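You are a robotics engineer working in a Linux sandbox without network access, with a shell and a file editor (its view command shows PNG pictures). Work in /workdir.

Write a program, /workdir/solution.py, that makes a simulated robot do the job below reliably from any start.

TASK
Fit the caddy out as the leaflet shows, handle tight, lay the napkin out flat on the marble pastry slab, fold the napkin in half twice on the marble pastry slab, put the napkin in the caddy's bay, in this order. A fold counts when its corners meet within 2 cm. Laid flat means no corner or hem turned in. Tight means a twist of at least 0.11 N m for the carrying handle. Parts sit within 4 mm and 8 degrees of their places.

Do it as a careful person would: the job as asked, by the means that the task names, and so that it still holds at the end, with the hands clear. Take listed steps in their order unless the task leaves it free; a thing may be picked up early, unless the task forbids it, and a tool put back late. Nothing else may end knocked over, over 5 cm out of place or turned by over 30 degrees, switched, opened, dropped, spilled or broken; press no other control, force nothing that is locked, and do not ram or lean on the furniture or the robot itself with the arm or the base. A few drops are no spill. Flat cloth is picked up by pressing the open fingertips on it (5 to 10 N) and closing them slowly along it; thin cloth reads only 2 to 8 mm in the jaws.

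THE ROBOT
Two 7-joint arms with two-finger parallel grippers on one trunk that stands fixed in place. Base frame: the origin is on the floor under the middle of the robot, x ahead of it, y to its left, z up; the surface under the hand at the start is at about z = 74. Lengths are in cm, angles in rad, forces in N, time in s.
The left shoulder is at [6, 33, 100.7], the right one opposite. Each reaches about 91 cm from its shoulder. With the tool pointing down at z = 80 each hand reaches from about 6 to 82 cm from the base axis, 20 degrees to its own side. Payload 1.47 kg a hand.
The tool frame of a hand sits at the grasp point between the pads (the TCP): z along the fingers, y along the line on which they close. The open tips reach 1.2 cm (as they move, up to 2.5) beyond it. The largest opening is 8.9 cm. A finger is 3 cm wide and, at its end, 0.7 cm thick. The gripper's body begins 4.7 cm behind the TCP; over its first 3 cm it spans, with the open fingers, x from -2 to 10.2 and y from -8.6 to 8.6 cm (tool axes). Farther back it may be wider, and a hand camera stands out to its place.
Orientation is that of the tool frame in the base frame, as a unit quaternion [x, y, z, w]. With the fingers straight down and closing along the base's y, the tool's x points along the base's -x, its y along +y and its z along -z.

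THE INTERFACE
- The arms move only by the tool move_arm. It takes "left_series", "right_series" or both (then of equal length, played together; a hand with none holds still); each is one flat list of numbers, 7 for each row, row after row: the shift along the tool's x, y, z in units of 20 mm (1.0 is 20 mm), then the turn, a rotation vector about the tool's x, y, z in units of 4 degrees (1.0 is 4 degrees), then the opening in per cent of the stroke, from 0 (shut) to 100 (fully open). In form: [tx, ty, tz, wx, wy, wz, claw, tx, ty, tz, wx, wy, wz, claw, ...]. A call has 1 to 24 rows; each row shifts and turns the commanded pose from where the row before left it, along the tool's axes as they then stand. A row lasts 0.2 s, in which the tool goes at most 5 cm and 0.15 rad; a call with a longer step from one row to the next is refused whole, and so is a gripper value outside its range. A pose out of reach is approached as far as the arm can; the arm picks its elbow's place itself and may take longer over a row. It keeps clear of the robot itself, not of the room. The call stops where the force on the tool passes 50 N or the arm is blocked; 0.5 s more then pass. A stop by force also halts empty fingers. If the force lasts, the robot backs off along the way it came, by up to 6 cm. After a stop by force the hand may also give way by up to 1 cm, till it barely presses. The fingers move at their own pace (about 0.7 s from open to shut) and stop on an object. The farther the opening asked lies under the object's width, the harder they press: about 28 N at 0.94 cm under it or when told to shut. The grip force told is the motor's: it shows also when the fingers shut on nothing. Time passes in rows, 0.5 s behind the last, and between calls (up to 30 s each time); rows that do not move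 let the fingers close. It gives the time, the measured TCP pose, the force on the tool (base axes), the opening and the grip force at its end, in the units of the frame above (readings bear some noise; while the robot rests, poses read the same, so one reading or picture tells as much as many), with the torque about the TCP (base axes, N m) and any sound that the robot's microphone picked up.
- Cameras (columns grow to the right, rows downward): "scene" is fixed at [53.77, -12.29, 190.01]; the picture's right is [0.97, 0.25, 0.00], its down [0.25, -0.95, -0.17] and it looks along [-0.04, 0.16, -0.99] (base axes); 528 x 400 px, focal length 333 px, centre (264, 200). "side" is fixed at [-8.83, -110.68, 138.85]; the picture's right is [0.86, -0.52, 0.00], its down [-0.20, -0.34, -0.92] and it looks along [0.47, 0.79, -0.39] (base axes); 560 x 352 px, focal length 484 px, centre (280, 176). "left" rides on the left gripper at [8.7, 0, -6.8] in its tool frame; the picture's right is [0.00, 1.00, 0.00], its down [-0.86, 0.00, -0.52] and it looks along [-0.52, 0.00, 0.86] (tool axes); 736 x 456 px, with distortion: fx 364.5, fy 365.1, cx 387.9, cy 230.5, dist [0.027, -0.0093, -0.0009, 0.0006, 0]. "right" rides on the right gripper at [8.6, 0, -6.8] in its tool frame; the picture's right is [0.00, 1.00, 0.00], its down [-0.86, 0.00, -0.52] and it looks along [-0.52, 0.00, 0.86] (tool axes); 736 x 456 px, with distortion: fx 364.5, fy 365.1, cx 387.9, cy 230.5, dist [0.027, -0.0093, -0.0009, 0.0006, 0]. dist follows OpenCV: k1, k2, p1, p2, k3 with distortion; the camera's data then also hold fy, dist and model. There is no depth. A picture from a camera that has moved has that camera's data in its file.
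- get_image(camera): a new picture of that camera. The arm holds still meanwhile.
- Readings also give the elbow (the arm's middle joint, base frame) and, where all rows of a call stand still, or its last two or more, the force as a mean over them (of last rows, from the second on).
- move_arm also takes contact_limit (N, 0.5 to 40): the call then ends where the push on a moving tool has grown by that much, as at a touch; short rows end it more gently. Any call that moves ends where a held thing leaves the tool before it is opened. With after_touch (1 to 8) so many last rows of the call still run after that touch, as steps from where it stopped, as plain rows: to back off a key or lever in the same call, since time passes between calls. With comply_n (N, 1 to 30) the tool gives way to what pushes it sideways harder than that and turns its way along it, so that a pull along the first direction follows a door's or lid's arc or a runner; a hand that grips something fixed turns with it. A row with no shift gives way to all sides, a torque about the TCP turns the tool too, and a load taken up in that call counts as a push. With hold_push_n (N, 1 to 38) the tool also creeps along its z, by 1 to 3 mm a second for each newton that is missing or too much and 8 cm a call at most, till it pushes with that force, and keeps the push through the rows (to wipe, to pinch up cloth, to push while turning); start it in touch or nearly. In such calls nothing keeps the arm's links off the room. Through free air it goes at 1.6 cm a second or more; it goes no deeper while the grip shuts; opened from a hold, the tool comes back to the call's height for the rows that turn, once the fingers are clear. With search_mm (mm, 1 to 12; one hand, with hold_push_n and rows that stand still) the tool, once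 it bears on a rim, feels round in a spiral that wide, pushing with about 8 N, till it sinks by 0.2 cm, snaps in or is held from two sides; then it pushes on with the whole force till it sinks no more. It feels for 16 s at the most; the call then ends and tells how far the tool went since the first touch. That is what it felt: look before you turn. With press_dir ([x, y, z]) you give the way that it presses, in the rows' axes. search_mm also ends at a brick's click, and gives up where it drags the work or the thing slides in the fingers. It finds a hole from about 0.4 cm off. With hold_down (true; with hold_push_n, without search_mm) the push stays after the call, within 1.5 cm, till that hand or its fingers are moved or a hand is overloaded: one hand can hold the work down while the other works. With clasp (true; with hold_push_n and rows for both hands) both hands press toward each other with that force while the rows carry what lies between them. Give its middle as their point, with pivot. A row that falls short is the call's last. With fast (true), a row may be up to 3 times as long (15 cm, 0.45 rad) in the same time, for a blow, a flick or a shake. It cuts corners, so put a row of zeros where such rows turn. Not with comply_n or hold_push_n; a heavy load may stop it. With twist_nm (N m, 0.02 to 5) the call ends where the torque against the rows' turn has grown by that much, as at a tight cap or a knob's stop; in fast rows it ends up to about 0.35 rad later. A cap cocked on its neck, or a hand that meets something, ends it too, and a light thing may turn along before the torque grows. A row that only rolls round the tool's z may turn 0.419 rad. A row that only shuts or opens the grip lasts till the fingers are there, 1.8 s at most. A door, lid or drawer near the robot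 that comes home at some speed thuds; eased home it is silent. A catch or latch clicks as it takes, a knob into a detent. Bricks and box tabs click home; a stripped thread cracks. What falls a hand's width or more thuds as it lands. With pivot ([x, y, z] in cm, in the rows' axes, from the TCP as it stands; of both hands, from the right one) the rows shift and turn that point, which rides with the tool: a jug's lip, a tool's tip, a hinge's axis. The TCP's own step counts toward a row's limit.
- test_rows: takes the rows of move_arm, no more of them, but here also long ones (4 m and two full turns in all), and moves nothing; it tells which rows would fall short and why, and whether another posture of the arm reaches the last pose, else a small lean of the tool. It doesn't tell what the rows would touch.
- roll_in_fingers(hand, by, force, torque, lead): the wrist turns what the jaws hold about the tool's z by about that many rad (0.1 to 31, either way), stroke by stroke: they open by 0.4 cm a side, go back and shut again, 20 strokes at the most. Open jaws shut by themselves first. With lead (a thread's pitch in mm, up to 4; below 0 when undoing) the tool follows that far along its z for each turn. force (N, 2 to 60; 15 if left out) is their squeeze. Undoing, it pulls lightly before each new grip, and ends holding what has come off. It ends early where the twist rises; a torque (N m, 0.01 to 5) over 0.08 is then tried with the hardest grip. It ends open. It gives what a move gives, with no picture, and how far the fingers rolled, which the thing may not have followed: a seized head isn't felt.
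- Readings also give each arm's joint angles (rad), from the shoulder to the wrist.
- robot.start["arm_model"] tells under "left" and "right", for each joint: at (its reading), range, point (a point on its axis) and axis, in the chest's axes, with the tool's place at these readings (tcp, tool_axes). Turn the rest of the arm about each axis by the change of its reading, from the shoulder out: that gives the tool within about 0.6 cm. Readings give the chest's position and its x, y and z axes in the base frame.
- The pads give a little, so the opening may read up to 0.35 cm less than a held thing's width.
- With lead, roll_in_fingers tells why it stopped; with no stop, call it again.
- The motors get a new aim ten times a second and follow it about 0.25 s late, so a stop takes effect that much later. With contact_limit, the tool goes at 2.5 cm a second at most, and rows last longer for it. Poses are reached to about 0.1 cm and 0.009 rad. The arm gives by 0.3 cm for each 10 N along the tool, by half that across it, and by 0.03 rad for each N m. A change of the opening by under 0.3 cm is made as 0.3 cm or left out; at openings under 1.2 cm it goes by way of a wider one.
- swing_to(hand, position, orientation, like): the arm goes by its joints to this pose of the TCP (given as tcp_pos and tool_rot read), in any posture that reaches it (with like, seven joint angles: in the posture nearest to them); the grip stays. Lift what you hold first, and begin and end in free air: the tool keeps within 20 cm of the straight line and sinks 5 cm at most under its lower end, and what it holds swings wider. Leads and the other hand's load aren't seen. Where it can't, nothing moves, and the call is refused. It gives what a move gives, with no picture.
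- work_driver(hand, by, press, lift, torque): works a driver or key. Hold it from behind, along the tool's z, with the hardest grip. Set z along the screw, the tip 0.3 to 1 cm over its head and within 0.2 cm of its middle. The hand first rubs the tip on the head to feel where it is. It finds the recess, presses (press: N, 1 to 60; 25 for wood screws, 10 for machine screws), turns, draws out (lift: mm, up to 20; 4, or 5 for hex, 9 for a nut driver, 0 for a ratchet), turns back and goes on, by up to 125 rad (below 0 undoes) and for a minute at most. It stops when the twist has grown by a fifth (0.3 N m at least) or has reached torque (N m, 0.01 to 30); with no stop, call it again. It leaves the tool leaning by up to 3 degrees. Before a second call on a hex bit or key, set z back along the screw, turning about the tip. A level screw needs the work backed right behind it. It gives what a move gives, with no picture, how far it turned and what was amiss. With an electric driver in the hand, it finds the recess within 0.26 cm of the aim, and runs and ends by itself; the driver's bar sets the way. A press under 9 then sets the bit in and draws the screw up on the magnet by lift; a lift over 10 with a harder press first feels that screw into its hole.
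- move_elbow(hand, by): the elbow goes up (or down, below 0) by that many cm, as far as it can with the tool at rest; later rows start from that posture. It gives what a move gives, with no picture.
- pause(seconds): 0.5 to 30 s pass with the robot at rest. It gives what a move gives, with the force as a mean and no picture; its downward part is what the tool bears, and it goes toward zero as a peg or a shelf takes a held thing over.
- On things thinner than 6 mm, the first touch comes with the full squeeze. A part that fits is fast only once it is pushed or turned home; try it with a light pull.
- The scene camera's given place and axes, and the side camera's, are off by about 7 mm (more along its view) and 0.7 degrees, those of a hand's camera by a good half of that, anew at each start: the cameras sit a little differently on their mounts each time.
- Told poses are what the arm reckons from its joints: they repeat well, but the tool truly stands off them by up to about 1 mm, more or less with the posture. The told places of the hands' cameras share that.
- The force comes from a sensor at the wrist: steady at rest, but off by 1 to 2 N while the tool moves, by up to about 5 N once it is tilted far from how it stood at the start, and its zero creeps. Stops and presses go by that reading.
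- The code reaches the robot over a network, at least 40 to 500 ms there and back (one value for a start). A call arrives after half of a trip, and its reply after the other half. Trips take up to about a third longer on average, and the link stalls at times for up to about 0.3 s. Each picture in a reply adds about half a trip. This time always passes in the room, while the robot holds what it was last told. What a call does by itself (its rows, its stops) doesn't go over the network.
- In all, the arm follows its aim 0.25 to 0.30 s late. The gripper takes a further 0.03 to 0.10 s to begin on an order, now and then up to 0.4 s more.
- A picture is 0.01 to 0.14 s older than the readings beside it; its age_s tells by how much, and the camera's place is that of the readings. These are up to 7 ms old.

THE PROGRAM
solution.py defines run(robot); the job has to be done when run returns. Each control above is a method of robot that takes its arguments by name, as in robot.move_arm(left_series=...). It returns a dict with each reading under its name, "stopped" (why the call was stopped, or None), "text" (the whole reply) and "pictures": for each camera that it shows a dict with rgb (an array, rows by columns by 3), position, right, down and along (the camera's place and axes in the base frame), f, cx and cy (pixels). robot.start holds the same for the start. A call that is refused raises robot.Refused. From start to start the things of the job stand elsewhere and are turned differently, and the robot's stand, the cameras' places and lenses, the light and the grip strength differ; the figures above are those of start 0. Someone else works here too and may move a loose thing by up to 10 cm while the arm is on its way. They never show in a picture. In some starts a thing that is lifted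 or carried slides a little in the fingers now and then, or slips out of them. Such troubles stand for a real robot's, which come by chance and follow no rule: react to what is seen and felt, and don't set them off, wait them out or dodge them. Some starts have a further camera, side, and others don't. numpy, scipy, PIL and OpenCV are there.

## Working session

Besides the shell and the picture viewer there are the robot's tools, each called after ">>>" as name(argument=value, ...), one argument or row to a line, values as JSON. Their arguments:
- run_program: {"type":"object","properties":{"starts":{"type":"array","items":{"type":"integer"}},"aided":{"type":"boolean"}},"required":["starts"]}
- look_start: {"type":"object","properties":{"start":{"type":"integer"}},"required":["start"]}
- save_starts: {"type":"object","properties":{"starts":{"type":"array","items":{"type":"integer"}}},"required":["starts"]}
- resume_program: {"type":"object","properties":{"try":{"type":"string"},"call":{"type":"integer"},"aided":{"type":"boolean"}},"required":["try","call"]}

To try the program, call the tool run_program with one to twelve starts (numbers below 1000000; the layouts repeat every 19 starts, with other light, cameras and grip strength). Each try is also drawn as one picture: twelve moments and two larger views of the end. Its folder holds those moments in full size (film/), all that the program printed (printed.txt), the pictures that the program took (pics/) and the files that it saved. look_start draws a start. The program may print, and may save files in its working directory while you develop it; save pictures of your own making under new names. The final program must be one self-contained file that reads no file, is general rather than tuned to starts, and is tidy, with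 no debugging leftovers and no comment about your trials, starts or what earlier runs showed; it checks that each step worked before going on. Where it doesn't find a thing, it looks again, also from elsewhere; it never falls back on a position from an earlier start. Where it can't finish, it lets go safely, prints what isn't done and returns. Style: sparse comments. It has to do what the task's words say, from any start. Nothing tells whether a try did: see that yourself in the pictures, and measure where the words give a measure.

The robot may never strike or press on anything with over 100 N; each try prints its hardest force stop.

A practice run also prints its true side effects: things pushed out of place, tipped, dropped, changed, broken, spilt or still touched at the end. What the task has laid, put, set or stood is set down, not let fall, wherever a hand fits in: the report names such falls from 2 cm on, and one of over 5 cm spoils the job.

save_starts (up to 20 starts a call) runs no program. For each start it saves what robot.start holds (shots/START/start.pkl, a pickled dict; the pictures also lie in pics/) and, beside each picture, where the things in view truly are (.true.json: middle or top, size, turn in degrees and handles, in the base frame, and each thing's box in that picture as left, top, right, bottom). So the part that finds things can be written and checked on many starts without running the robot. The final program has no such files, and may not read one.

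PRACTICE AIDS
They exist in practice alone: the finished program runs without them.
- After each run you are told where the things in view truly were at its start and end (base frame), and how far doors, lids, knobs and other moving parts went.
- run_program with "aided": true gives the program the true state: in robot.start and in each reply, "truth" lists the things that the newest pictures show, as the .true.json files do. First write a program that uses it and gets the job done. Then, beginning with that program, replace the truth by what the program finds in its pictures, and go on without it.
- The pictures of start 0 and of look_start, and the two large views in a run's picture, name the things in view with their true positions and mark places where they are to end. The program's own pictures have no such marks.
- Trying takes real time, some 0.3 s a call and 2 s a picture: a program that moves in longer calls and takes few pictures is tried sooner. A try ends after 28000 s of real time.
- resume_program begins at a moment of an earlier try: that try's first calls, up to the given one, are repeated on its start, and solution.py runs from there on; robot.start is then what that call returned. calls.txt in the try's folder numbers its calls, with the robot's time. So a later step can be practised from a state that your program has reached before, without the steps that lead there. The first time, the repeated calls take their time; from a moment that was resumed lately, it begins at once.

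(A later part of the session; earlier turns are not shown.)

View /tmp/a.png

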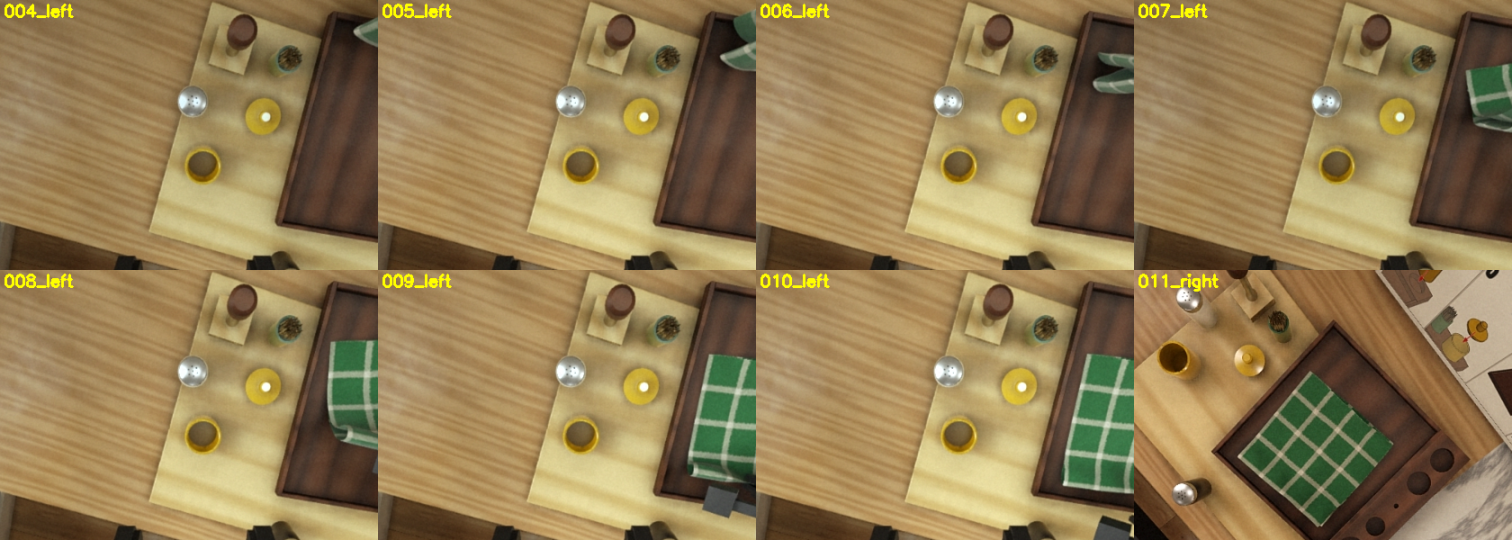

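```bash
cd /workdir && wc -l src/*.py && cat x.sh build.sh
```

```text
   354 src/cloth_do.py
   192 src/cloth_see.py
   416 src/core.py
    31 src/dbg.py
    12 src/dbgc.py
    32 src/exp1.py
    28 src/exp10.py
    16 src/exp2.py
    13 src/exp3.py
    47 src/exp4.py
     9 src/exp5.py
    21 src/exp6.py
    52 src/exp7.py
    34 src/exp8.py
     3 src/exp9.py
   379 src/parts_do.py
   236 src/parts_see.py
    13 src/res.py
   153 src/room.py
   165 src/survey.py
   162 src/xlib.py
  2368 total
./build.sh core survey room parts_see parts_do cloth_see cloth_do dbg dbgc res xlib ${1:-exp9}
#!/bin/bash
cd /workdir; : > solution.py
for f in "$@"; do cat src/$f.py >> solution.py; printf '\n\n' >> solution.py; done
python3 - <<'P'
s=open('/workdir/solution.py').read().rstrip()+'\n'
open('/workdir/solution.py','w').write(s); compile(s,'solution.py','exec')
P
```

```bash
cd /workdir && cat src/core.py
```

```text
"""Fits out the table caddy, then lays out, folds and stows the napkin."""
import copy
import itertools
import math
from functools import cached_property

import cv2
import numpy as np
from scipy import ndimage
from scipy.optimize import least_squares
from scipy.spatial.transform import Rotation

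HANDS = ("left", "right")
UP = np.array([0.0, 0.0, 1.0])
STROKE = 8.9
TIP, FINGER = 2.45, 1.5
CAMERA = np.array([8.7, 0, -6.8])


class Failed(Exception):
    """A step that cannot be done."""


class Halted(Exception):
    """A move that ended before its goal."""


class Slipped(Halted):
    """A move that ended because a held thing left the fingers."""


# ---------------------------------------------------------------- geometry

def unit(v):
    v = np.asarray(v, float)
    return v / (np.linalg.norm(v, axis=-1, keepdims=True) + 1e-12)


def norm(v):
    return float(np.linalg.norm(v))


def wrap(angle):
    return (angle + np.pi) % (2 * np.pi) - np.pi


def ray(angle):
    return np.array([math.cos(angle), math.sin(angle)])


def bearing(v):
    return math.atan2(v[1], v[0])


def across(v):
    return np.array([-v[1], v[0]])


def at(xy, z):
    xy = np.asarray(xy, float)[..., :2]
    return np.concatenate([xy, np.broadcast_to(z, xy.shape[:-1])[..., None]], -1)


def ramp(value, zero, one):
    return np.clip((value - zero) / (one - zero), 0, 1)


def turn(rotvec):
    return Rotation.from_rotvec(rotvec).as_matrix()


def rotvec(matrix):
    return Rotation.from_matrix(matrix).as_rotvec()


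def swing(start, end):
    """The rotation vector of the shortest turn from one direction to another."""
    normal = np.cross(start, end)
    return unit(normal) * math.atan2(norm(normal), np.dot(start, end))


def tool(heading, lean=0.0, toward=None):
    """Tool axes with the camera's side at `heading` and the fingers leaning toward `toward`."""
    c, s = ray(heading)
    toward = heading if toward is None else toward
    tilt = np.stack([lean * np.sin(toward), -lean * np.cos(toward), 0 * lean], -1)
    return turn(tilt) @ np.array([[c, s, 0], [s, -c, 0], [0, 0, -1.0]])


def split(axes):
    """Tool axes as (swing away from straight down, heading)."""
    tilt = swing(-UP, axes[:, 2])
    return tilt, bearing(turn(-tilt) @ axes[:, 0])


def aimed(eye, target, heading):
    """The pose at which the hand's camera stands at `eye` and has `target` in the clear part of its picture."""
    axes = tool(heading)
    axes = turn(swing(axes @ (-0.36, 0, 0.93), target - eye)) @ axes
    return eye - axes @ CAMERA, axes


def tip_length(width):
    return float(np.interp(width, [0, 1.7, 3.5, 5.3, 7.1, 8.9], [2.45, 2.52, 2.44, 2.25, 1.83, 1.22]))


def lattice(*axes):
    return np.stack(np.meshgrid(*axes, indexing="ij"), -1).reshape(-1, len(axes)).astype(float)


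class Rect:
    def __init__(self, centre, angle, size=(0, 0)):
        self.centre, self.angle, self.size = np.asarray(centre, float)[:2], angle, np.asarray(size, float)
        self.axes = np.array([ray(angle), across(ray(angle))])

    def local(self, xy):
        return (np.asarray(xy, float)[..., :2] - self.centre) @ self.axes.T

    def world(self, local):
        return self.centre + np.asarray(local, float)[..., :2] @ self.axes

    def margin(self, xy):
        """How far inside the rectangle; below zero outside."""
        return (self.size / 2 - abs(self.local(xy))).min(-1)

    def corners(self):
        return self.world(np.array([(-1, -1), (1, -1), (1, 1), (-1, 1)]) * self.size / 2)


# ---------------------------------------------------------------- pictures

def pixel_values(image, pixels):
    flat = pixels.astype(np.float32).reshape(-1, 2)
    values = cv2.remap(image, np.resize(flat, (len(flat) // 512 + 1, 512, 2)), None, cv2.INTER_LINEAR)
    return values.reshape((-1,) + image.shape[2:])[:len(flat)].reshape(pixels.shape[:-1] + image.shape[2:])


class View:
    """A picture with the place of its camera."""

    def __init__(self, picture, hand=None, pose=None, width=None, mount=None, white=None):
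        self.rgb = np.asarray(picture["rgb"])
        self.hand, self.pose, self.width, self.white = hand, pose, width, white
        axes = np.array([picture["right"], picture["down"], picture["along"]], float).T
        self.told = (np.array(picture["position"], float), Rotation.from_matrix(axes).as_matrix())
        self.focal = np.array([picture["f"], picture.get("fy", picture["f"])], float)
        self.centre = np.array([picture["cx"], picture["cy"]], float) - 0.5
        self.dist = np.array(picture.get("dist", np.zeros(5)), float)
        self.correct(np.zeros(6) if mount is None else mount)
        self.clear = np.ones(self.rgb.shape[:2], np.float32)
        if pose is not None:
            half, tip = width / 2, tip_length(width) + 0.3
            for side in (-1, 1):
                corners = [(x, side * y, z) for x in (-1.8, 1.8)
                           for y, z in ((half - 0.2, tip), (half + 1.2, tip), (half - 0.2, -4.7),
                                        (half + 2.4, tip - 4.2), (half + 4.4, -4.7))]
                self.hide(pose[0] + np.array(corners) @ pose[1].T)

    def correct(self, mount):
        origin, axes = self.told
        self.origin, self.axes = origin + axes @ mount[:3], axes @ turn(mount[3:])
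        return self

    def hide(self, points):
        cv2.fillConvexPoly(self.clear, cv2.convexHull(self.project(points).round().astype(np.int32)), 0)

    def without(self, hulls):
        """The same picture with these bodies masked."""
        view = copy.copy(self)
        view.clear = self.clear.copy()
        for points in hulls:
            if ((points - self.origin) @ self.axes[:, 2]).min() > 1:
                view.hide(points)
        return view

    def _distort(self, x, y):
        k1, k2, p1, p2, k3 = self.dist
        x, y = np.clip(x, -9, 9), np.clip(y, -9, 9)
        r2 = np.minimum(x * x + y * y, 2.5)
        gain = 1 + r2 * (k1 + r2 * (k2 + r2 * k3))
        return (x * gain + 2 * p1 * x * y + p2 * (r2 + 2 * x * x),
                y * gain + p1 * (r2 + 2 * y * y) + 2 * p2 * x * y)

    def project(self, points):
        local = (np.asarray(points, float) - self.origin) @ self.axes
        depth = np.maximum(local[..., 2], 1e-3)
        x, y = self._distort(local[..., 0] / depth, local[..., 1] / depth)
        return np.stack([x, y], -1) * self.focal + self.centre

    def sample(self, image, points):
        return pixel_values(image, self.project(points))

    def sees(self, points):
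        return self.sample(self.clear, points) > 0.99

    @cached_property
    def soft(self):
        return cv2.GaussianBlur(self.rgb.astype(np.float32), (0, 0), 0.8) + 4

    @cached_property
    def paints(self):
        """How much each pixel looks like each of the things' surfaces, from 0 to 1."""
        red, light, blue = np.moveaxis(np.log(self.soft / np.float32(self.white)), -1, 0)
        red, blue = red - light, blue - light
        walnut = ramp(red + 0.6 * blue, 0.09, 0.16) * ramp(light, -0.45, -0.7)
        return {"silver": ramp(blue, -0.2, -0.08) * ramp(red, 0.14, 0.07) * ramp(light, -1.3, -0.9),
                "cream": ramp(light, -0.95, -0.65) * ramp(blue, -0.48, -0.33),
                "black": ramp(light, -0.85, -1.25) * (1 - walnut * ramp(blue, -0.35, -0.25)),
                "green": ramp(red + 0.38 * blue, -0.04, -0.12) * ramp(red, 0.17, 0.1),
                "yellow": ramp(blue, -0.42, -0.62) * ramp(red, 0.07, 0.13) * ramp(red + 0.4 * blue, 0.05, 0.0),
                "walnut": walnut, "dark": ramp(light, -0.6, -1.0)}


class Grid:
    """A level map: rows run along x, columns along y."""

    def __init__(self, centre, half, step, z):
        self.step, self.z = step, z
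        self.corner = np.asarray(centre[:2], float) - half
        self.shape = tuple(int(round(n)) + 1 for n in 2 * np.broadcast_to(half, 2) / step)
        self.xy = self.place(np.moveaxis(np.indices(self.shape), 0, -1))
        self.points = at(self.xy, z)

    def place(self, cells):
        return self.corner + np.asarray(cells, float) * self.step

    def cell(self, xy):
        return (np.asarray(xy, float)[..., :2] - self.corner) / self.step

    def read(self, image, xy):
        return pixel_values(image.astype(np.float32), self.cell(xy)[..., ::-1])


def fit_edges(views, curves, spread, reaches=(6, 3.5, 2.5)):
    """Shifts a model onto the edges in the pictures; gives the shift and the share of edges found in place.

    curves(view, shift) gives the edge points in sight as a function of the shift, and their directions.
    Each picture may also be off by about a pixel as a whole.
    """
    count, spread = len(spread), np.array(spread, float)
    x = np.zeros(count + 2 * len(views))
    for reach in reaches:
        steps, slopes, gaps, weights, total = np.arange(-reach, reach + 0.1, 0.5), [], [], [], 0
        for index, view in enumerate(views):
            points, ways = curves(view, x[:count] * spread)
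            pixels = view.project(points(x[:count] * spread))
            normals = unit(view.project(points(x[:count] * spread) + 0.01 * ways) - pixels)[:, ::-1] * (-1, 1)
            slope, own = np.zeros((len(pixels), len(x))), slice(count + 2 * index, count + 2 * index + 2)
            for i, nudge in enumerate(0.01 * np.eye(count)):
                slope[:, i] = 100 * ((view.project(points((x[:count] + nudge) * spread)) - pixels) * normals).sum(1)
            slope[:, own] = 0.6 * normals
            probes = (pixels + 0.6 * x[own])[:, None] + steps[:, None] * normals[:, None]
            ahead, behind = (pixel_values(view.soft, probes + side * normals[:, None]) for side in (1, -1))
            change = (ahead - behind) / (ahead + behind + 1).mean(1, keepdims=True)
            change = 2 * np.linalg.norm(2 * change - change[..., 1:2] * (1.6, 1.3, 1.6), axis=-1)
            peak = np.argmax(change * np.exp(-0.7 * (steps / reach) ** 2), 1)
            strength = change[np.arange(len(peak)), peak]
            near = np.maximum(change - 0.7 * strength[:, None], 0) * (abs(steps - steps[peak, None]) < 2.1) + 1e-9
            seen = pixel_values(view.clear, probes).min(1) > 0.99
            slopes.append(slope)
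            gaps.append(near @ steps / near.sum(1) + slope @ x)
            weights.append(seen * ramp(strength, 0.05, 0.14))
            total += seen.sum()
        slopes, gaps, weights = map(np.concatenate, (slopes, gaps, weights))
        for _ in range(8):
            misfit = slopes @ x - gaps
            trust = 0.5 * weights / (1 + (misfit / (0.25 * reach)) ** 2)
            x = np.linalg.solve(slopes.T * trust @ slopes + np.eye(len(x)), slopes.T * trust @ gaps)
    return x[:count] * spread, float(weights @ ramp(abs(misfit), 1.6, 0.8) / max(total, 20))


# ---------------------------------------------------------------- robot

class Rig:
    """The two arms and their cameras, addressed by poses in the base frame."""

    def __init__(self, robot):
        self.robot, self.state = robot, robot.start
        self.grip = dict.fromkeys(HANDS, 100.0)
        self.mount, self.white = {}, {}
        chest = np.array(robot.start["chest position"], float)
        model = robot.start["arm_model"]
        self.shoulder = {hand: chest + model[hand]["point"][0] for hand in HANDS}
        self.sense = {hand: -np.sign(np.dot(model[hand]["axis"][6], model[hand]["tool_axes"][2]))
                      for hand in HANDS}
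        self.table = 74.0

    def pose(self, hand):
        return (np.array(self.state[hand + "_tcp_pos"], float),
                Rotation.from_quat(self.state[hand + "_tool_rot"]).as_matrix())

    def width(self, hand):
        return float(self.state[hand + "_gripper_width"])

    def force(self, hand):
        return np.array(self.state.get(hand + "_mean force", self.state[hand + "_ft_force"]), float)

    def outward(self, hand, point):
        return bearing(np.asarray(point)[:2] - self.shoulder[hand][:2])

    def wrist(self, hand):
        """How far the camera's side is turned from pointing away from the shoulder."""
        position, axes = self.pose(hand)
        joint = self.sense[hand] * self.state[hand + "_joint angles"][6]
        return joint + wrap(split(axes)[1] - self.outward(hand, position) - joint)

    def slack(self, hand, position, axes):
        """How much farther the arm could stretch, or fold, at this pose."""
        arm = position - 24.7 * axes[..., 2] - self.shoulder[hand]
        along = (arm * axes[..., 2]).sum(-1)
        stretch = np.hypot(along, np.sqrt((arm * arm).sum(-1) - along ** 2) - 7.6)
        return np.min([64.4 - stretch, np.linalg.norm(arm[..., :2], axis=-1) - 20.0, position[..., 0] - 21.0], axis=0)

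    def in_reach(self, hand, position, axes):
        """The nearest pose toward or away from the shoulder that the arm reaches."""
        shifts = np.arange(-40, 40, 0.5)
        positions = position + np.outer(shifts, at(ray(self.outward(hand, position)), 0))
        return positions[np.argmax(np.minimum(self.slack(hand, positions, axes), 0.6) - 0.01 * abs(shifts))], axes

    def call(self, name, **arguments):
        try:
            self.state = getattr(self.robot, name)(**arguments)
        except self.robot.Refused as refusal:
            raise Halted(str(refusal)) from refusal
        return self.state["stopped"]

    def look(self, camera):
        hand = ()
        if camera in HANDS:
            self.call("pause", seconds=0.5)
            hand = camera, self.pose(camera), self.width(camera), self.mount.get(camera)
        return View(self.picture(camera), *hand, white=self.white.get(camera))

    def picture(self, camera):
        return self.robot.get_image(camera=camera)["pictures"][camera]

    def leg(self, hand, start, end, wrist, step):
        """The poses between two poses, turning the way that the wrist can."""
        (p0, r0), (p1, r1) = start, end
        (swing0, heading0), (swing1, heading1) = split(r0), split(r1)
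        spin = wrap(heading1 - heading0)
        after = wrist + spin - wrap(self.outward(hand, p1) - self.outward(hand, p0))
        if abs(after) > max(np.pi, abs(wrist)) and abs(spin) > 0.15:
            spin, after = spin - math.copysign(2 * np.pi, after), after - math.copysign(2 * np.pi, after)
        tilt = norm(swing1 - swing0)
        turning = math.hypot(spin, tilt) + 0.3 * min(abs(spin), tilt)
        count = max(norm(p1 - p0) / step, turning / 0.145, 1)

        def pose_at(t):
            return p0 + t * (p1 - p0), turn(swing0 + t * (swing1 - swing0)) @ tool(heading0 + t * spin)

        return math.ceil(count - 1e-6), pose_at, after

    def trace(self, stations, step=4.5):
        """Each hand's (position, axes, grip) row by row, through stations that give hands such a triple.

        None keeps a value; a station may also give its own "step" and a least number of "rows".
        """
        hands = [hand for hand in HANDS if any(hand in station for station in stations)]
        trace = {hand: [(*self.pose(hand), self.grip[hand])] for hand in hands}
        wrist = {hand: self.wrist(hand) for hand in hands}
        for station in stations:
            legs = {}
            for hand in hands:
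                given = tuple(station.get(hand, ())) + (None,) * 3
                position, axes, grip = (old if new is None else new for old, new in zip(trace[hand][-1], given))
                rows, pose_at, wrist[hand] = self.leg(hand, trace[hand][-1][:2], (position, axes), wrist[hand],
                                                      station.get("step", step))
                legs[hand] = rows, pose_at, float(np.clip(grip, 0, 100))
            count = max(max(rows for rows, _, _ in legs.values()), station.get("rows", 1))
            for hand, (_, pose_at, grip) in legs.items():
                trace[hand] += [(*pose_at((i + 1) / count), grip) for i in range(count)]
        return trace

    def play(self, rows, **options):
        """Runs rows for one hand or both; tells whether they ended at a touch that was asked for."""
        total = len(next(iter(rows.values())))
        size = math.ceil(total / math.ceil(total / 24))
        for first in range(0, total, size):
            parts = {hand: part[first:first + size] for hand, part in rows.items()}
            self.grip.update({hand: part[-1][6] for hand, part in parts.items()})
            stopped = self.call("move_arm", **options, **{hand + "_series": [float(v) for row in part for v in row]
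                                                          for hand, part in parts.items()})
            if stopped and "left the tool" in stopped:
                raise Slipped(stopped)
            if stopped and ("passed its limit" in stopped or "blocked" in stopped):
                raise Halted(stopped)
            if stopped:
                return True
        return False

    def move(self, stations, step=4.5, **options):
        traces = self.trace(stations, step)
        touched = self.play({hand: [[*(r0.T @ (p1 - p0) / 2), *(np.degrees(rotvec(r0.T @ r1)) / 4), grip]
                                    for (p0, r0, _), (p1, r1, grip) in zip(trace, trace[1:])]
                             for hand, trace in traces.items()}, **options)
        if not options and any(norm(self.pose(hand)[0] - trace[-1][0]) > 1.5 for hand, trace in traces.items()):
            raise Halted("a pose is out of reach")
        return touched

    def go(self, hand, *stops, step=4.5, **options):
        return self.move([{hand: stop} for stop in stops], step, **options)

    def above(self, hand, height, grip=None):
        """The hand's pose, raised if it is lower than this over the table."""
        position, axes = self.pose(hand)
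        return *self.in_reach(hand, at(position, max(position[2], self.table + height)), axes), grip

    def over(self, hand, spot, height, offset=(0, 0)):
        """The pose for a picture of a spot on the table."""
        eye = at(np.add(spot[:2], offset), self.table + height)
        return self.in_reach(hand, *aimed(eye, at(spot, self.table), self.outward(hand, spot)))

    def parked(self, hand):
        side = np.sign(self.shoulder[hand][1])
        return at(self.shoulder[hand][:2] + [34, 10 * side], self.table + 34), tool(0.3 * side, 0.25)
```

```bash
cd /workdir && cat src/survey.py src/room.py
```

```text
# ---------------------------------------------------------------- the table

SLAB = (47.0, 45.0)
LEAFLET, LEAFLET_HEIGHT = (19.3, 42.0), 26.5


def greenness(rgb):
    logs = np.log(cv2.GaussianBlur(rgb.astype(np.float32), (0, 0), 0.8) + 6)
    return logs[..., 1] - np.maximum(logs[..., 0], logs[..., 2])


def fit_rectangle(grid, inside, size, rim):
    """The rectangle of a given size that best holds the positive cells and is rimmed by negative ones."""
    window = Grid((0, 0), np.ceil(norm(size) / 2 + rim), grid.step, 0)

    def best_at(angle):
        depth = Rect((0, 0), angle, size).margin(window.xy)
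        inner, outer = depth > 0, (depth <= 0) & (depth > -rim)
        edge = inner & (depth < rim)
        kernel = inner / inner.sum() / 2 + edge / edge.sum() / 4 - outer / outer.sum() / 4
        score = cv2.filter2D(inside, -1, kernel.astype(np.float32), borderType=cv2.BORDER_CONSTANT)
        cell = np.unravel_index(np.argmax(score), score.shape)
        return float(score[cell]), angle, cell

    rough = max(best_at(angle) for angle in np.radians(np.arange(-90, 90, 4)))[1]
    score, angle, cell = max(best_at(rough + change) for change in np.radians(np.arange(-3, 4)))
    return Rect(grid.place(cell), angle, size), score


def fit_outline(views, rect, z, edges, spread, reaches=(6, 3.5, 2.5)):
    """A level thing's place and height, fitted to edges(eye): points and directions in its own frame."""
    def moved(shift):
        return Rect(rect.centre + shift[:2], rect.angle + shift[2], rect.size)

    def curves(view, shift):
        points, ways = edges(at(moved(shift).local(view.origin), view.origin[2] - z))
        return (lambda shift: at(moved(shift).world(points), z + shift[3] + points[:, 2]),
                at(ways[:, :2] @ moved(shift).axes, ways[:, 2]))

    shift, share = fit_edges(views, curves, (spread[0], *spread), reaches)
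    return moved(shift), z + shift[3], share


def lines(*ends, pitch=1.0):
    """Points along straight lines, and their directions."""
    parts = [np.linspace(a, b, int(norm(np.subtract(b, a)) / pitch) + 3)[1:-1] for a, b in ends]
    return np.concatenate(parts), np.concatenate([np.gradient(part, axis=0) / pitch for part in parts])


def find_slab(views, z):
    """The slab, and the place on it that is farthest from anything else."""
    grid = Grid((55, 0), (50, 80), 0.5, z)
    votes, weight = np.zeros(grid.shape, np.float32), np.zeros(grid.shape, np.float32)
    cloth = np.zeros(grid.shape, bool)
    for view in views:
        rgb = view.sample(cv2.GaussianBlur(view.rgb, (0, 0), 0.4 + 0.8 * bool(view.hand)), grid.points) + 4.0
        seen, warmth = view.sees(grid.points), np.log(rgb[..., 0] / rgb[..., 2])
        bright = seen & (rgb[..., 1] > 0.55 * np.percentile(rgb[..., 1][seen], 90))
        pale = warmth < np.percentile(warmth[bright], 10) + 0.3
        known = seen & (greenness(rgb) < 0.1)
        votes += known * np.where(pale & bright, 1, np.where(pale, -0.2, -1))
        weight += known
        cloth |= seen & ~known
    slab, score = fit_rectangle(grid, votes / np.maximum(weight, 1), SLAB, 1.5)
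    bare = np.minimum(ndimage.distance_transform_edt(~ndimage.binary_opening(cloth)) * grid.step,
                      slab.margin(grid.xy)) - 0.1 * (grid.xy[..., 0] - slab.centre[0])
    return slab if score > 0.5 else None, grid.place(np.unravel_index(np.argmax(bare), grid.shape))


def refine_slab(views, slab, z):
    corners = at(Rect((0, 0), 0, SLAB).corners(), 0)
    edges = lines(*zip(corners, np.roll(corners, 1, 0)))
    return fit_outline(views, slab, z, lambda eye: edges, (1.5, 0.03, 0.05), (14, 7, 3.5))[0]


def marble_white(view, slab, z):
    points = at(slab.world(lattice(*[np.arange(-20, 21)] * 2)), z)
    rgb = view.sample(view.soft, points)[view.sees(points)]
    rgb = rgb[rgb[:, 1] < 1.05 * rgb[:, 0]]
    return np.median(rgb[rgb[:, 1] >= np.percentile(rgb[:, 1], 60)], 0) if len(rgb) > 50 else None


def find_leaflet(views, slab, z):
    """The tent card: a white face that leans away from the robot."""
    depth, half = LEAFLET[0] / 2, LEAFLET[1] / 2

    def on_face(spots):
        return np.array([(depth * (up - 1), side, LEAFLET_HEIGHT * up) for side, up in spots])

    inside = on_face(lattice(np.linspace(1 - half, half - 1, 7), (0.04, 0.25, 0.5, 0.75, 0.96)))
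    outside = np.concatenate([on_face(lattice((-half - 1.5, half + 1.5), np.linspace(0.04, 0.9, 6))),
                              lattice([-depth - 1.5], np.linspace(1 - half, half - 1, 10), [0])])
    pictures = []
    for view in views:
        known = view.clear.copy()
        cv2.fillConvexPoly(known, view.project(at(Rect(slab.centre, slab.angle, slab.size + 2).corners(), z))
                           .round().astype(np.int32), 0)
        pictures.append(np.dstack([view.paints["silver"] * known, known]))

    def best_of(angles, centres):
        found = []
        for angle in angles:
            marks = 0
            for sign, spots in ((1, inside), (-1, outside)):
                points = at(centres[:, None] + Rect((0, 0), angle).world(spots), z + spots[:, 2])
                white, known = sum(view.sample(picture, points).sum(1) for view, picture in zip(views, pictures)).T
                marks = marks + sign * (white + 5 * (sign < 0)) / (known + 8)
            found.append((marks.max(), angle, *centres[marks.argmax()]))
        return max(found)

    _, angle, *centre = best_of(np.arange(-0.6, 0.61, 0.15), lattice(np.arange(50, 105, 2), np.arange(-60, 70, 2)))
    score, angle, *centre = best_of(angle + np.arange(-0.12, 0.13, 0.03), centre + lattice(*[np.arange(-3, 3.1, 0.5)] * 2))
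    a, b, c, d = on_face([(-half, 1), (-half, 0), (half, 0), (half, 1)])
    edges = lines((a, b), (b, c), (c, d))
    leaflet = fit_outline(views, Rect(centre, angle, LEAFLET), z, lambda eye: edges, (1.0, 0.03, 0.05), (8, 5, 3))[0]
    find_leaflet.info = score
    return leaflet if score > 0.25 else None


# Edges of an open finger's outline in the tool's axes: start, end and number of probes.
FINGER_EDGES = [((0.9, 4.471, 1.191), (-1.0, 4.471, 1.185), 24), ((-1.543, 4.471, 0.6), (-1.559, 4.471, -1.8), 24),
                ((1.503, 5.02, 1.091), (1.503, 4.72, 1.091), 8), ((1.503, 5.184, -0.1), (1.503, 5.184, 0.9), 16)]
MOUNT_SPREAD = np.array([0.25, 0.25, 0.7, 0.0045, 0.0045, 0.0045])


def fit_mount(views):
    """A hand camera's offset on its mount, from where its pictures show the open fingers."""
    view, grey = views[-1], np.mean([view.rgb for view in views], (0, 3)).astype(np.float32)
    points = np.concatenate([np.linspace(a, b, count) for a, b, count in FINGER_EDGES])
    ways = np.concatenate([[np.subtract(b, a)] * count for a, b, count in FINGER_EDGES])
    points, ways = np.concatenate([points, points * (1, -1, 1)]), np.concatenate([ways, ways * (-1, 1, -1)])

    def outline(mount):
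        view.correct(mount)
        first, second = (view.project(view.pose[0] + p @ view.pose[1].T) for p in (points, points + 0.01 * ways))
        return first, unit(second - first)[:, ::-1] * (-1, 1)

    soft = cv2.GaussianBlur(np.log(grey + 8), (0, 0), 2.5)
    shifts = lattice(*[np.arange(-60, 61, 3)] * 2)[:, None]
    found = []
    for depth in np.arange(-1.9, 2.0, 0.2):
        pixels, out = outline(np.array([0, 0, depth, 0, 0, 0]))
        step = pixel_values(soft, pixels + shifts + 4 * out) - pixel_values(soft, pixels + shifts - 4 * out)
        score = np.tanh(step).mean(1)
        found.append((score.max(), depth, pixels + shifts[score.argmax()], out))
    _, depth, pixels, out = max(found, key=lambda item: item[0])
    x = np.array([0.1, 0.1, depth / MOUNT_SPREAD[2], 0, 0, 0, 0])
    for reach in (8, 4, 3):
        steps = np.arange(-reach, reach + 0.1, 0.25)
        profile = pixel_values(grey, pixels[:, None] + steps[:, None] * out[:, None])
        slope = ndimage.gaussian_filter1d(profile, 3, axis=1, order=1, mode="nearest")
        weight = np.maximum(slope - 0.5 * slope.max(1, keepdims=True), 0) + 1e-9
        edges = pixels + (weight @ steps / weight.sum(1))[:, None] * out
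        usable = (pixels[:, 1] < grey.shape[0] - reach - 3) & (slope.max(1) > 0.7)

        def misfit(x):
            gaps = ((outline(x[:6] * MOUNT_SPREAD)[0] - edges) * out).sum(1) + 0.2 * x[6]
            return np.concatenate([gaps[usable], 0.3 * x])

        fit = least_squares(misfit, x, loss="soft_l1", f_scale=0.3)
        x = fit.x
        pixels, out = outline(x[:6] * MOUNT_SPREAD)
    return x[:6] * MOUNT_SPREAD if usable.mean() > 0.7 and np.median(abs(fit.fun)) < 0.4 else None


# ---------------------------------------------------------------- room for the hands

# The hand behind its fingers as spheres (x, y, z, radius) in the tool's axes.
BODY = np.array([(0, 0, -6.7, 2.0), (0, 3.3, -6.7, 2.0), (0, -3.3, -6.7, 2.0), (0, 6.5, -6.8, 2.2),
                 (0, -6.5, -6.8, 2.2), (4.2, 0, -7.0, 2.3), (8.0, 1.6, -7.1, 2.5), (8.0, -1.6, -7.1, 2.5),
                 (6, 0, -12, 3.0), (0, 0, -12, 4.4), (0, 0, -18, 5.2), (0, 0, -25, 5.5)])
FOREARM = np.array([7.6, 15.0, 23.0, 31.0])
ARM_RADII = np.concatenate([BODY[:, 3], np.full(len(FOREARM), 6.0)])
WRIST_RANGE = 2.85
AMPLE = 3.0


def finger_shape(width):
    y, tip = width / 2, tip_length(width)
    one = np.array([(x, y + 0.38, tip - 0.4, 0.42) for x in (-1.1, 0, 1.1)]
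                   + [(x, y + 0.6, tip - 1.7, 0.62) for x in (-0.9, 0.9)]
                   + [(x, y + 1.1, tip - 3.4, 1.1) for x in (-0.5, 0.5)] + [(0, y + 2.0, -3.4, 1.9)])
    return np.concatenate([one, one * (1, -1, 1, 1)])


SOLID_HAND = np.concatenate([finger_shape(width) for width in (STROKE, 6, 3, 0)])


class Room:
    """Boxes with rounded sides that the hands keep clear of, and ways between them."""

    def __init__(self, rig):
        self.rig, self.boxes = rig, {}

    def add(self, name, rect, top, radius=0.0):
        self.boxes[name] = rect, top, radius

    def distance(self, points, skip=()):
        nearest = np.full(points.shape[:-1], 99.0)
        for name, (rect, top, radius) in self.boxes.items():
            if name not in skip:
                beside = np.linalg.norm(np.maximum(abs(rect.local(points)) - rect.size / 2, 0), axis=-1)
                nearest = np.minimum(nearest, np.hypot(np.maximum(beside - radius, 0), np.maximum(points[..., 2] - top, 0)))
        return nearest

    def arm(self, hand, positions, axes):
        body = positions[:, None] + BODY[:, :3] @ axes.transpose(0, 2, 1)
        back = unit(self.rig.shoulder[hand] + 12 * UP - body[:, -1])
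        return np.concatenate([body, body[:, -1:] + FOREARM[:, None] * back[:, None]], 1)

    def margins(self, hand, positions, axes, front, skip=(), floor=None):
        """The least room left in each pose by the arm and by the spheres at its front."""
        arm, ahead = self.arm(hand, positions, axes), positions[:, None] + front[:, :3] @ axes.transpose(0, 2, 1)
        room = [4 * self.rig.slack(hand, positions, axes),
                (self.distance(np.concatenate([arm, ahead], 1), skip) - np.append(ARM_RADII, front[:, 3])).min(1),
                (arm[..., 2] - ARM_RADII).min(1) - max(self.rig.table, floor or 0)]
        if floor:
            room.append((ahead[..., 2] - front[:, 3]).min(1) - floor + 0.4)
        return np.min(room, axis=0)

    def travel(self, hand, goal, front, floor, skip=(), grip=None, wanted=2.0):
        """Takes a hand to a pose by the lowest way that leaves the wanted room."""
        rig = self.rig
        start, ways = rig.pose(hand), []
        lowest = min((p + front[:, :3] @ axes.T)[:, 2].min() - p[2] for p, axes in (start, goal)) - front[:, 3].min()
        pose_at = rig.leg(hand, start, goal, rig.wrist(hand), 1)[1]
        aside = at(across(unit((goal[0] - start[0])[:2])), 0)
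        options = lattice((0, 1.5, 3, 5, 8, 12, 17, 26), (0, -6, 6, -12, 12), (0.5, 1, 0))
        for lift, detour, turned in sorted(options, key=lambda option: abs(option) @ (1, 0.15, 0)):
            first, last = (rig.in_reach(hand, at(p, max(p[2], floor + 0.7 - lowest + lift)), axes) for p, axes in (start, goal))
            middle = rig.in_reach(hand, (first[0] + last[0]) / 2 + detour * aside, pose_at(turned)[1])
            way = [first, (*middle, grip), last, goal]
            trace = rig.trace([{hand: stop} for stop in way], 1.5)[hand]
            positions, axes = (np.array(column) for column in list(zip(*trace))[:2])
            level = np.linalg.norm(positions[:, None, :2] - [start[0][:2], goal[0][:2]], axis=-1).min(1) > 1.0
            level |= np.array([min(norm(r - start[1]), norm(r - goal[1])) > 0.2 for r in axes])
            margin = self.margins(hand, positions, axes, front, skip)[level].min(initial=AMPLE)
            ways.append((margin - 0.002 * len(ways), way))
            if margin > wanted:
                break
        rig.go(hand, *max(ways, key=lambda way: way[0])[1])

    def reach(self, hand, goal, grip=None):
        self.travel(hand, goal, SOLID_HAND, self.rig.table + 9, grip=grip)

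    def view(self, hand, spot, height, offset):
        self.reach(hand, self.rig.over(hand, spot, height, offset), 100)
        return self.rig.look(hand)

    def postures(self, grips, leans, front):
        """For hands given as (fingertips, heading, wrist) the best of their (lean, toward): score and axes."""
        options = []
        for hand, (tips, heading, wrist) in grips.items():
            choices = np.array(leans(hand, tips, heading))
            axes = tool(heading, choices[:, 0], choices[:, 1])
            positions = tips - TIP * axes[..., 2]
            margin = np.minimum(self.margins(hand, positions, axes, front), min(AMPLE, 10 * (WRIST_RANGE - abs(wrist))))
            options.append((margin, choices[:, 0] ** 2, axes, self.arm(hand, positions, axes)))
        score, cost = options[0][:2]
        if len(options) == 2:
            (margin0, cost0, _, arm0), (margin1, cost1, _, arm1) = options
            apart = np.linalg.norm(arm0[:, None, :, None] - arm1[None, :, None], axis=-1)
            apart = (apart - ARM_RADII[:, None] - ARM_RADII).min((2, 3))
            score, cost = np.minimum(np.minimum.outer(margin0, margin1), apart - 1.0), np.add.outer(cost0, cost1)
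        best = np.unravel_index(np.argmax(score - 2 * cost + 4 * np.minimum(score, 1)), score.shape)
        return float(score[best] - 0.5 * cost[best]), {hand: option[2][i] for hand, option, i in zip(grips, options, best)}


def calibrate(rig, hand, spot):
    """Finds how a camera sits on its mount, with bare marble behind the fingers."""
    for heading in rig.outward(hand, spot) + np.array([0.0, 0.5]):
        views = []
        for height in (21, 14):
            position = at(spot + 0.25 * height * ray(heading), rig.table + height)
            rig.go(hand, (*rig.in_reach(hand, position, tool(heading, 0.4)), 100))
            views.append(rig.look(hand))
        rig.mount[hand] = fit_mount(views)
        if rig.mount[hand] is not None:
            return


def survey(rig, room):
    """Finds the slab, the leaflet and the table's height, and calibrates the cameras on the way."""
    for shift in ((0, 0), (10, 0), (0, 12), (0, -12)):
        spots = {hand: rig.shoulder[hand][:2] * (1, 0.75) + (43, 0) + shift for hand in HANDS}
        rig.move([{hand: rig.above(hand, 34, 100) for hand in HANDS},
                  {hand: rig.over(hand, spots[hand], 52, (-10, 0)) for hand in HANDS}])
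        views = [rig.look(camera) for camera in ("left", "right", "scene")]
        slab, bare = find_slab(views, rig.table)
        if slab:
            break
    else:
        raise Failed("the marble slab was not found")
    rig.move([{hand: rig.over(hand, spots[hand] * (1, 0.6) + (27, 10), 44, (-36, spots[hand][1] / 2)) for hand in HANDS}])
    views += [rig.look(hand) for hand in HANDS]
    rig.move([{hand: rig.parked(hand) for hand in HANDS}])
    for hand in HANDS:
        calibrate(rig, hand, bare)
        if hand == "right":
            rig.go(hand, (at(bare, rig.table + 5), tool(rig.outward(hand, bare))))
            if rig.go(hand, (at(bare, rig.table - 1), None), step=0.4, contact_limit=2):
                rig.call("pause", seconds=0.5)
                rig.table = rig.pose(hand)[0][2] - tip_length(rig.width(hand)) + 0.03 * rig.force(hand)[2]
        rig.go(hand, rig.above(hand, 16), rig.parked(hand))
    for view in views:
        view.correct(np.zeros(6) if rig.mount.get(view.hand) is None else rig.mount[view.hand])
    slab = refine_slab([view for view in views if view.hand], slab, rig.table)
    for view in views:
        white = marble_white(view, slab, rig.table)
        view.white = rig.white.setdefault(view.hand or "scene", np.array([215.0, 205, 190]) if white is None else white)
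    leaflet = find_leaflet(views, slab, rig.table)
    log(rig, 'survey', slab.centre, slab.angle, rig.table, 'leaf', leaflet and (leaflet.centre, np.degrees(leaflet.angle)), find_leaflet.info, rig.mount, rig.white)
    if leaflet is None:
        raise Failed("the leaflet was not found")
    for level in range(1, 5):
        room.add(f"leaflet {level}", Rect(leaflet.centre, leaflet.angle, (LEAFLET[0] * (1.25 - level / 4), LEAFLET[1])),
                 rig.table + LEAFLET_HEIGHT * level / 4, 0.3)
    return slab, views
```

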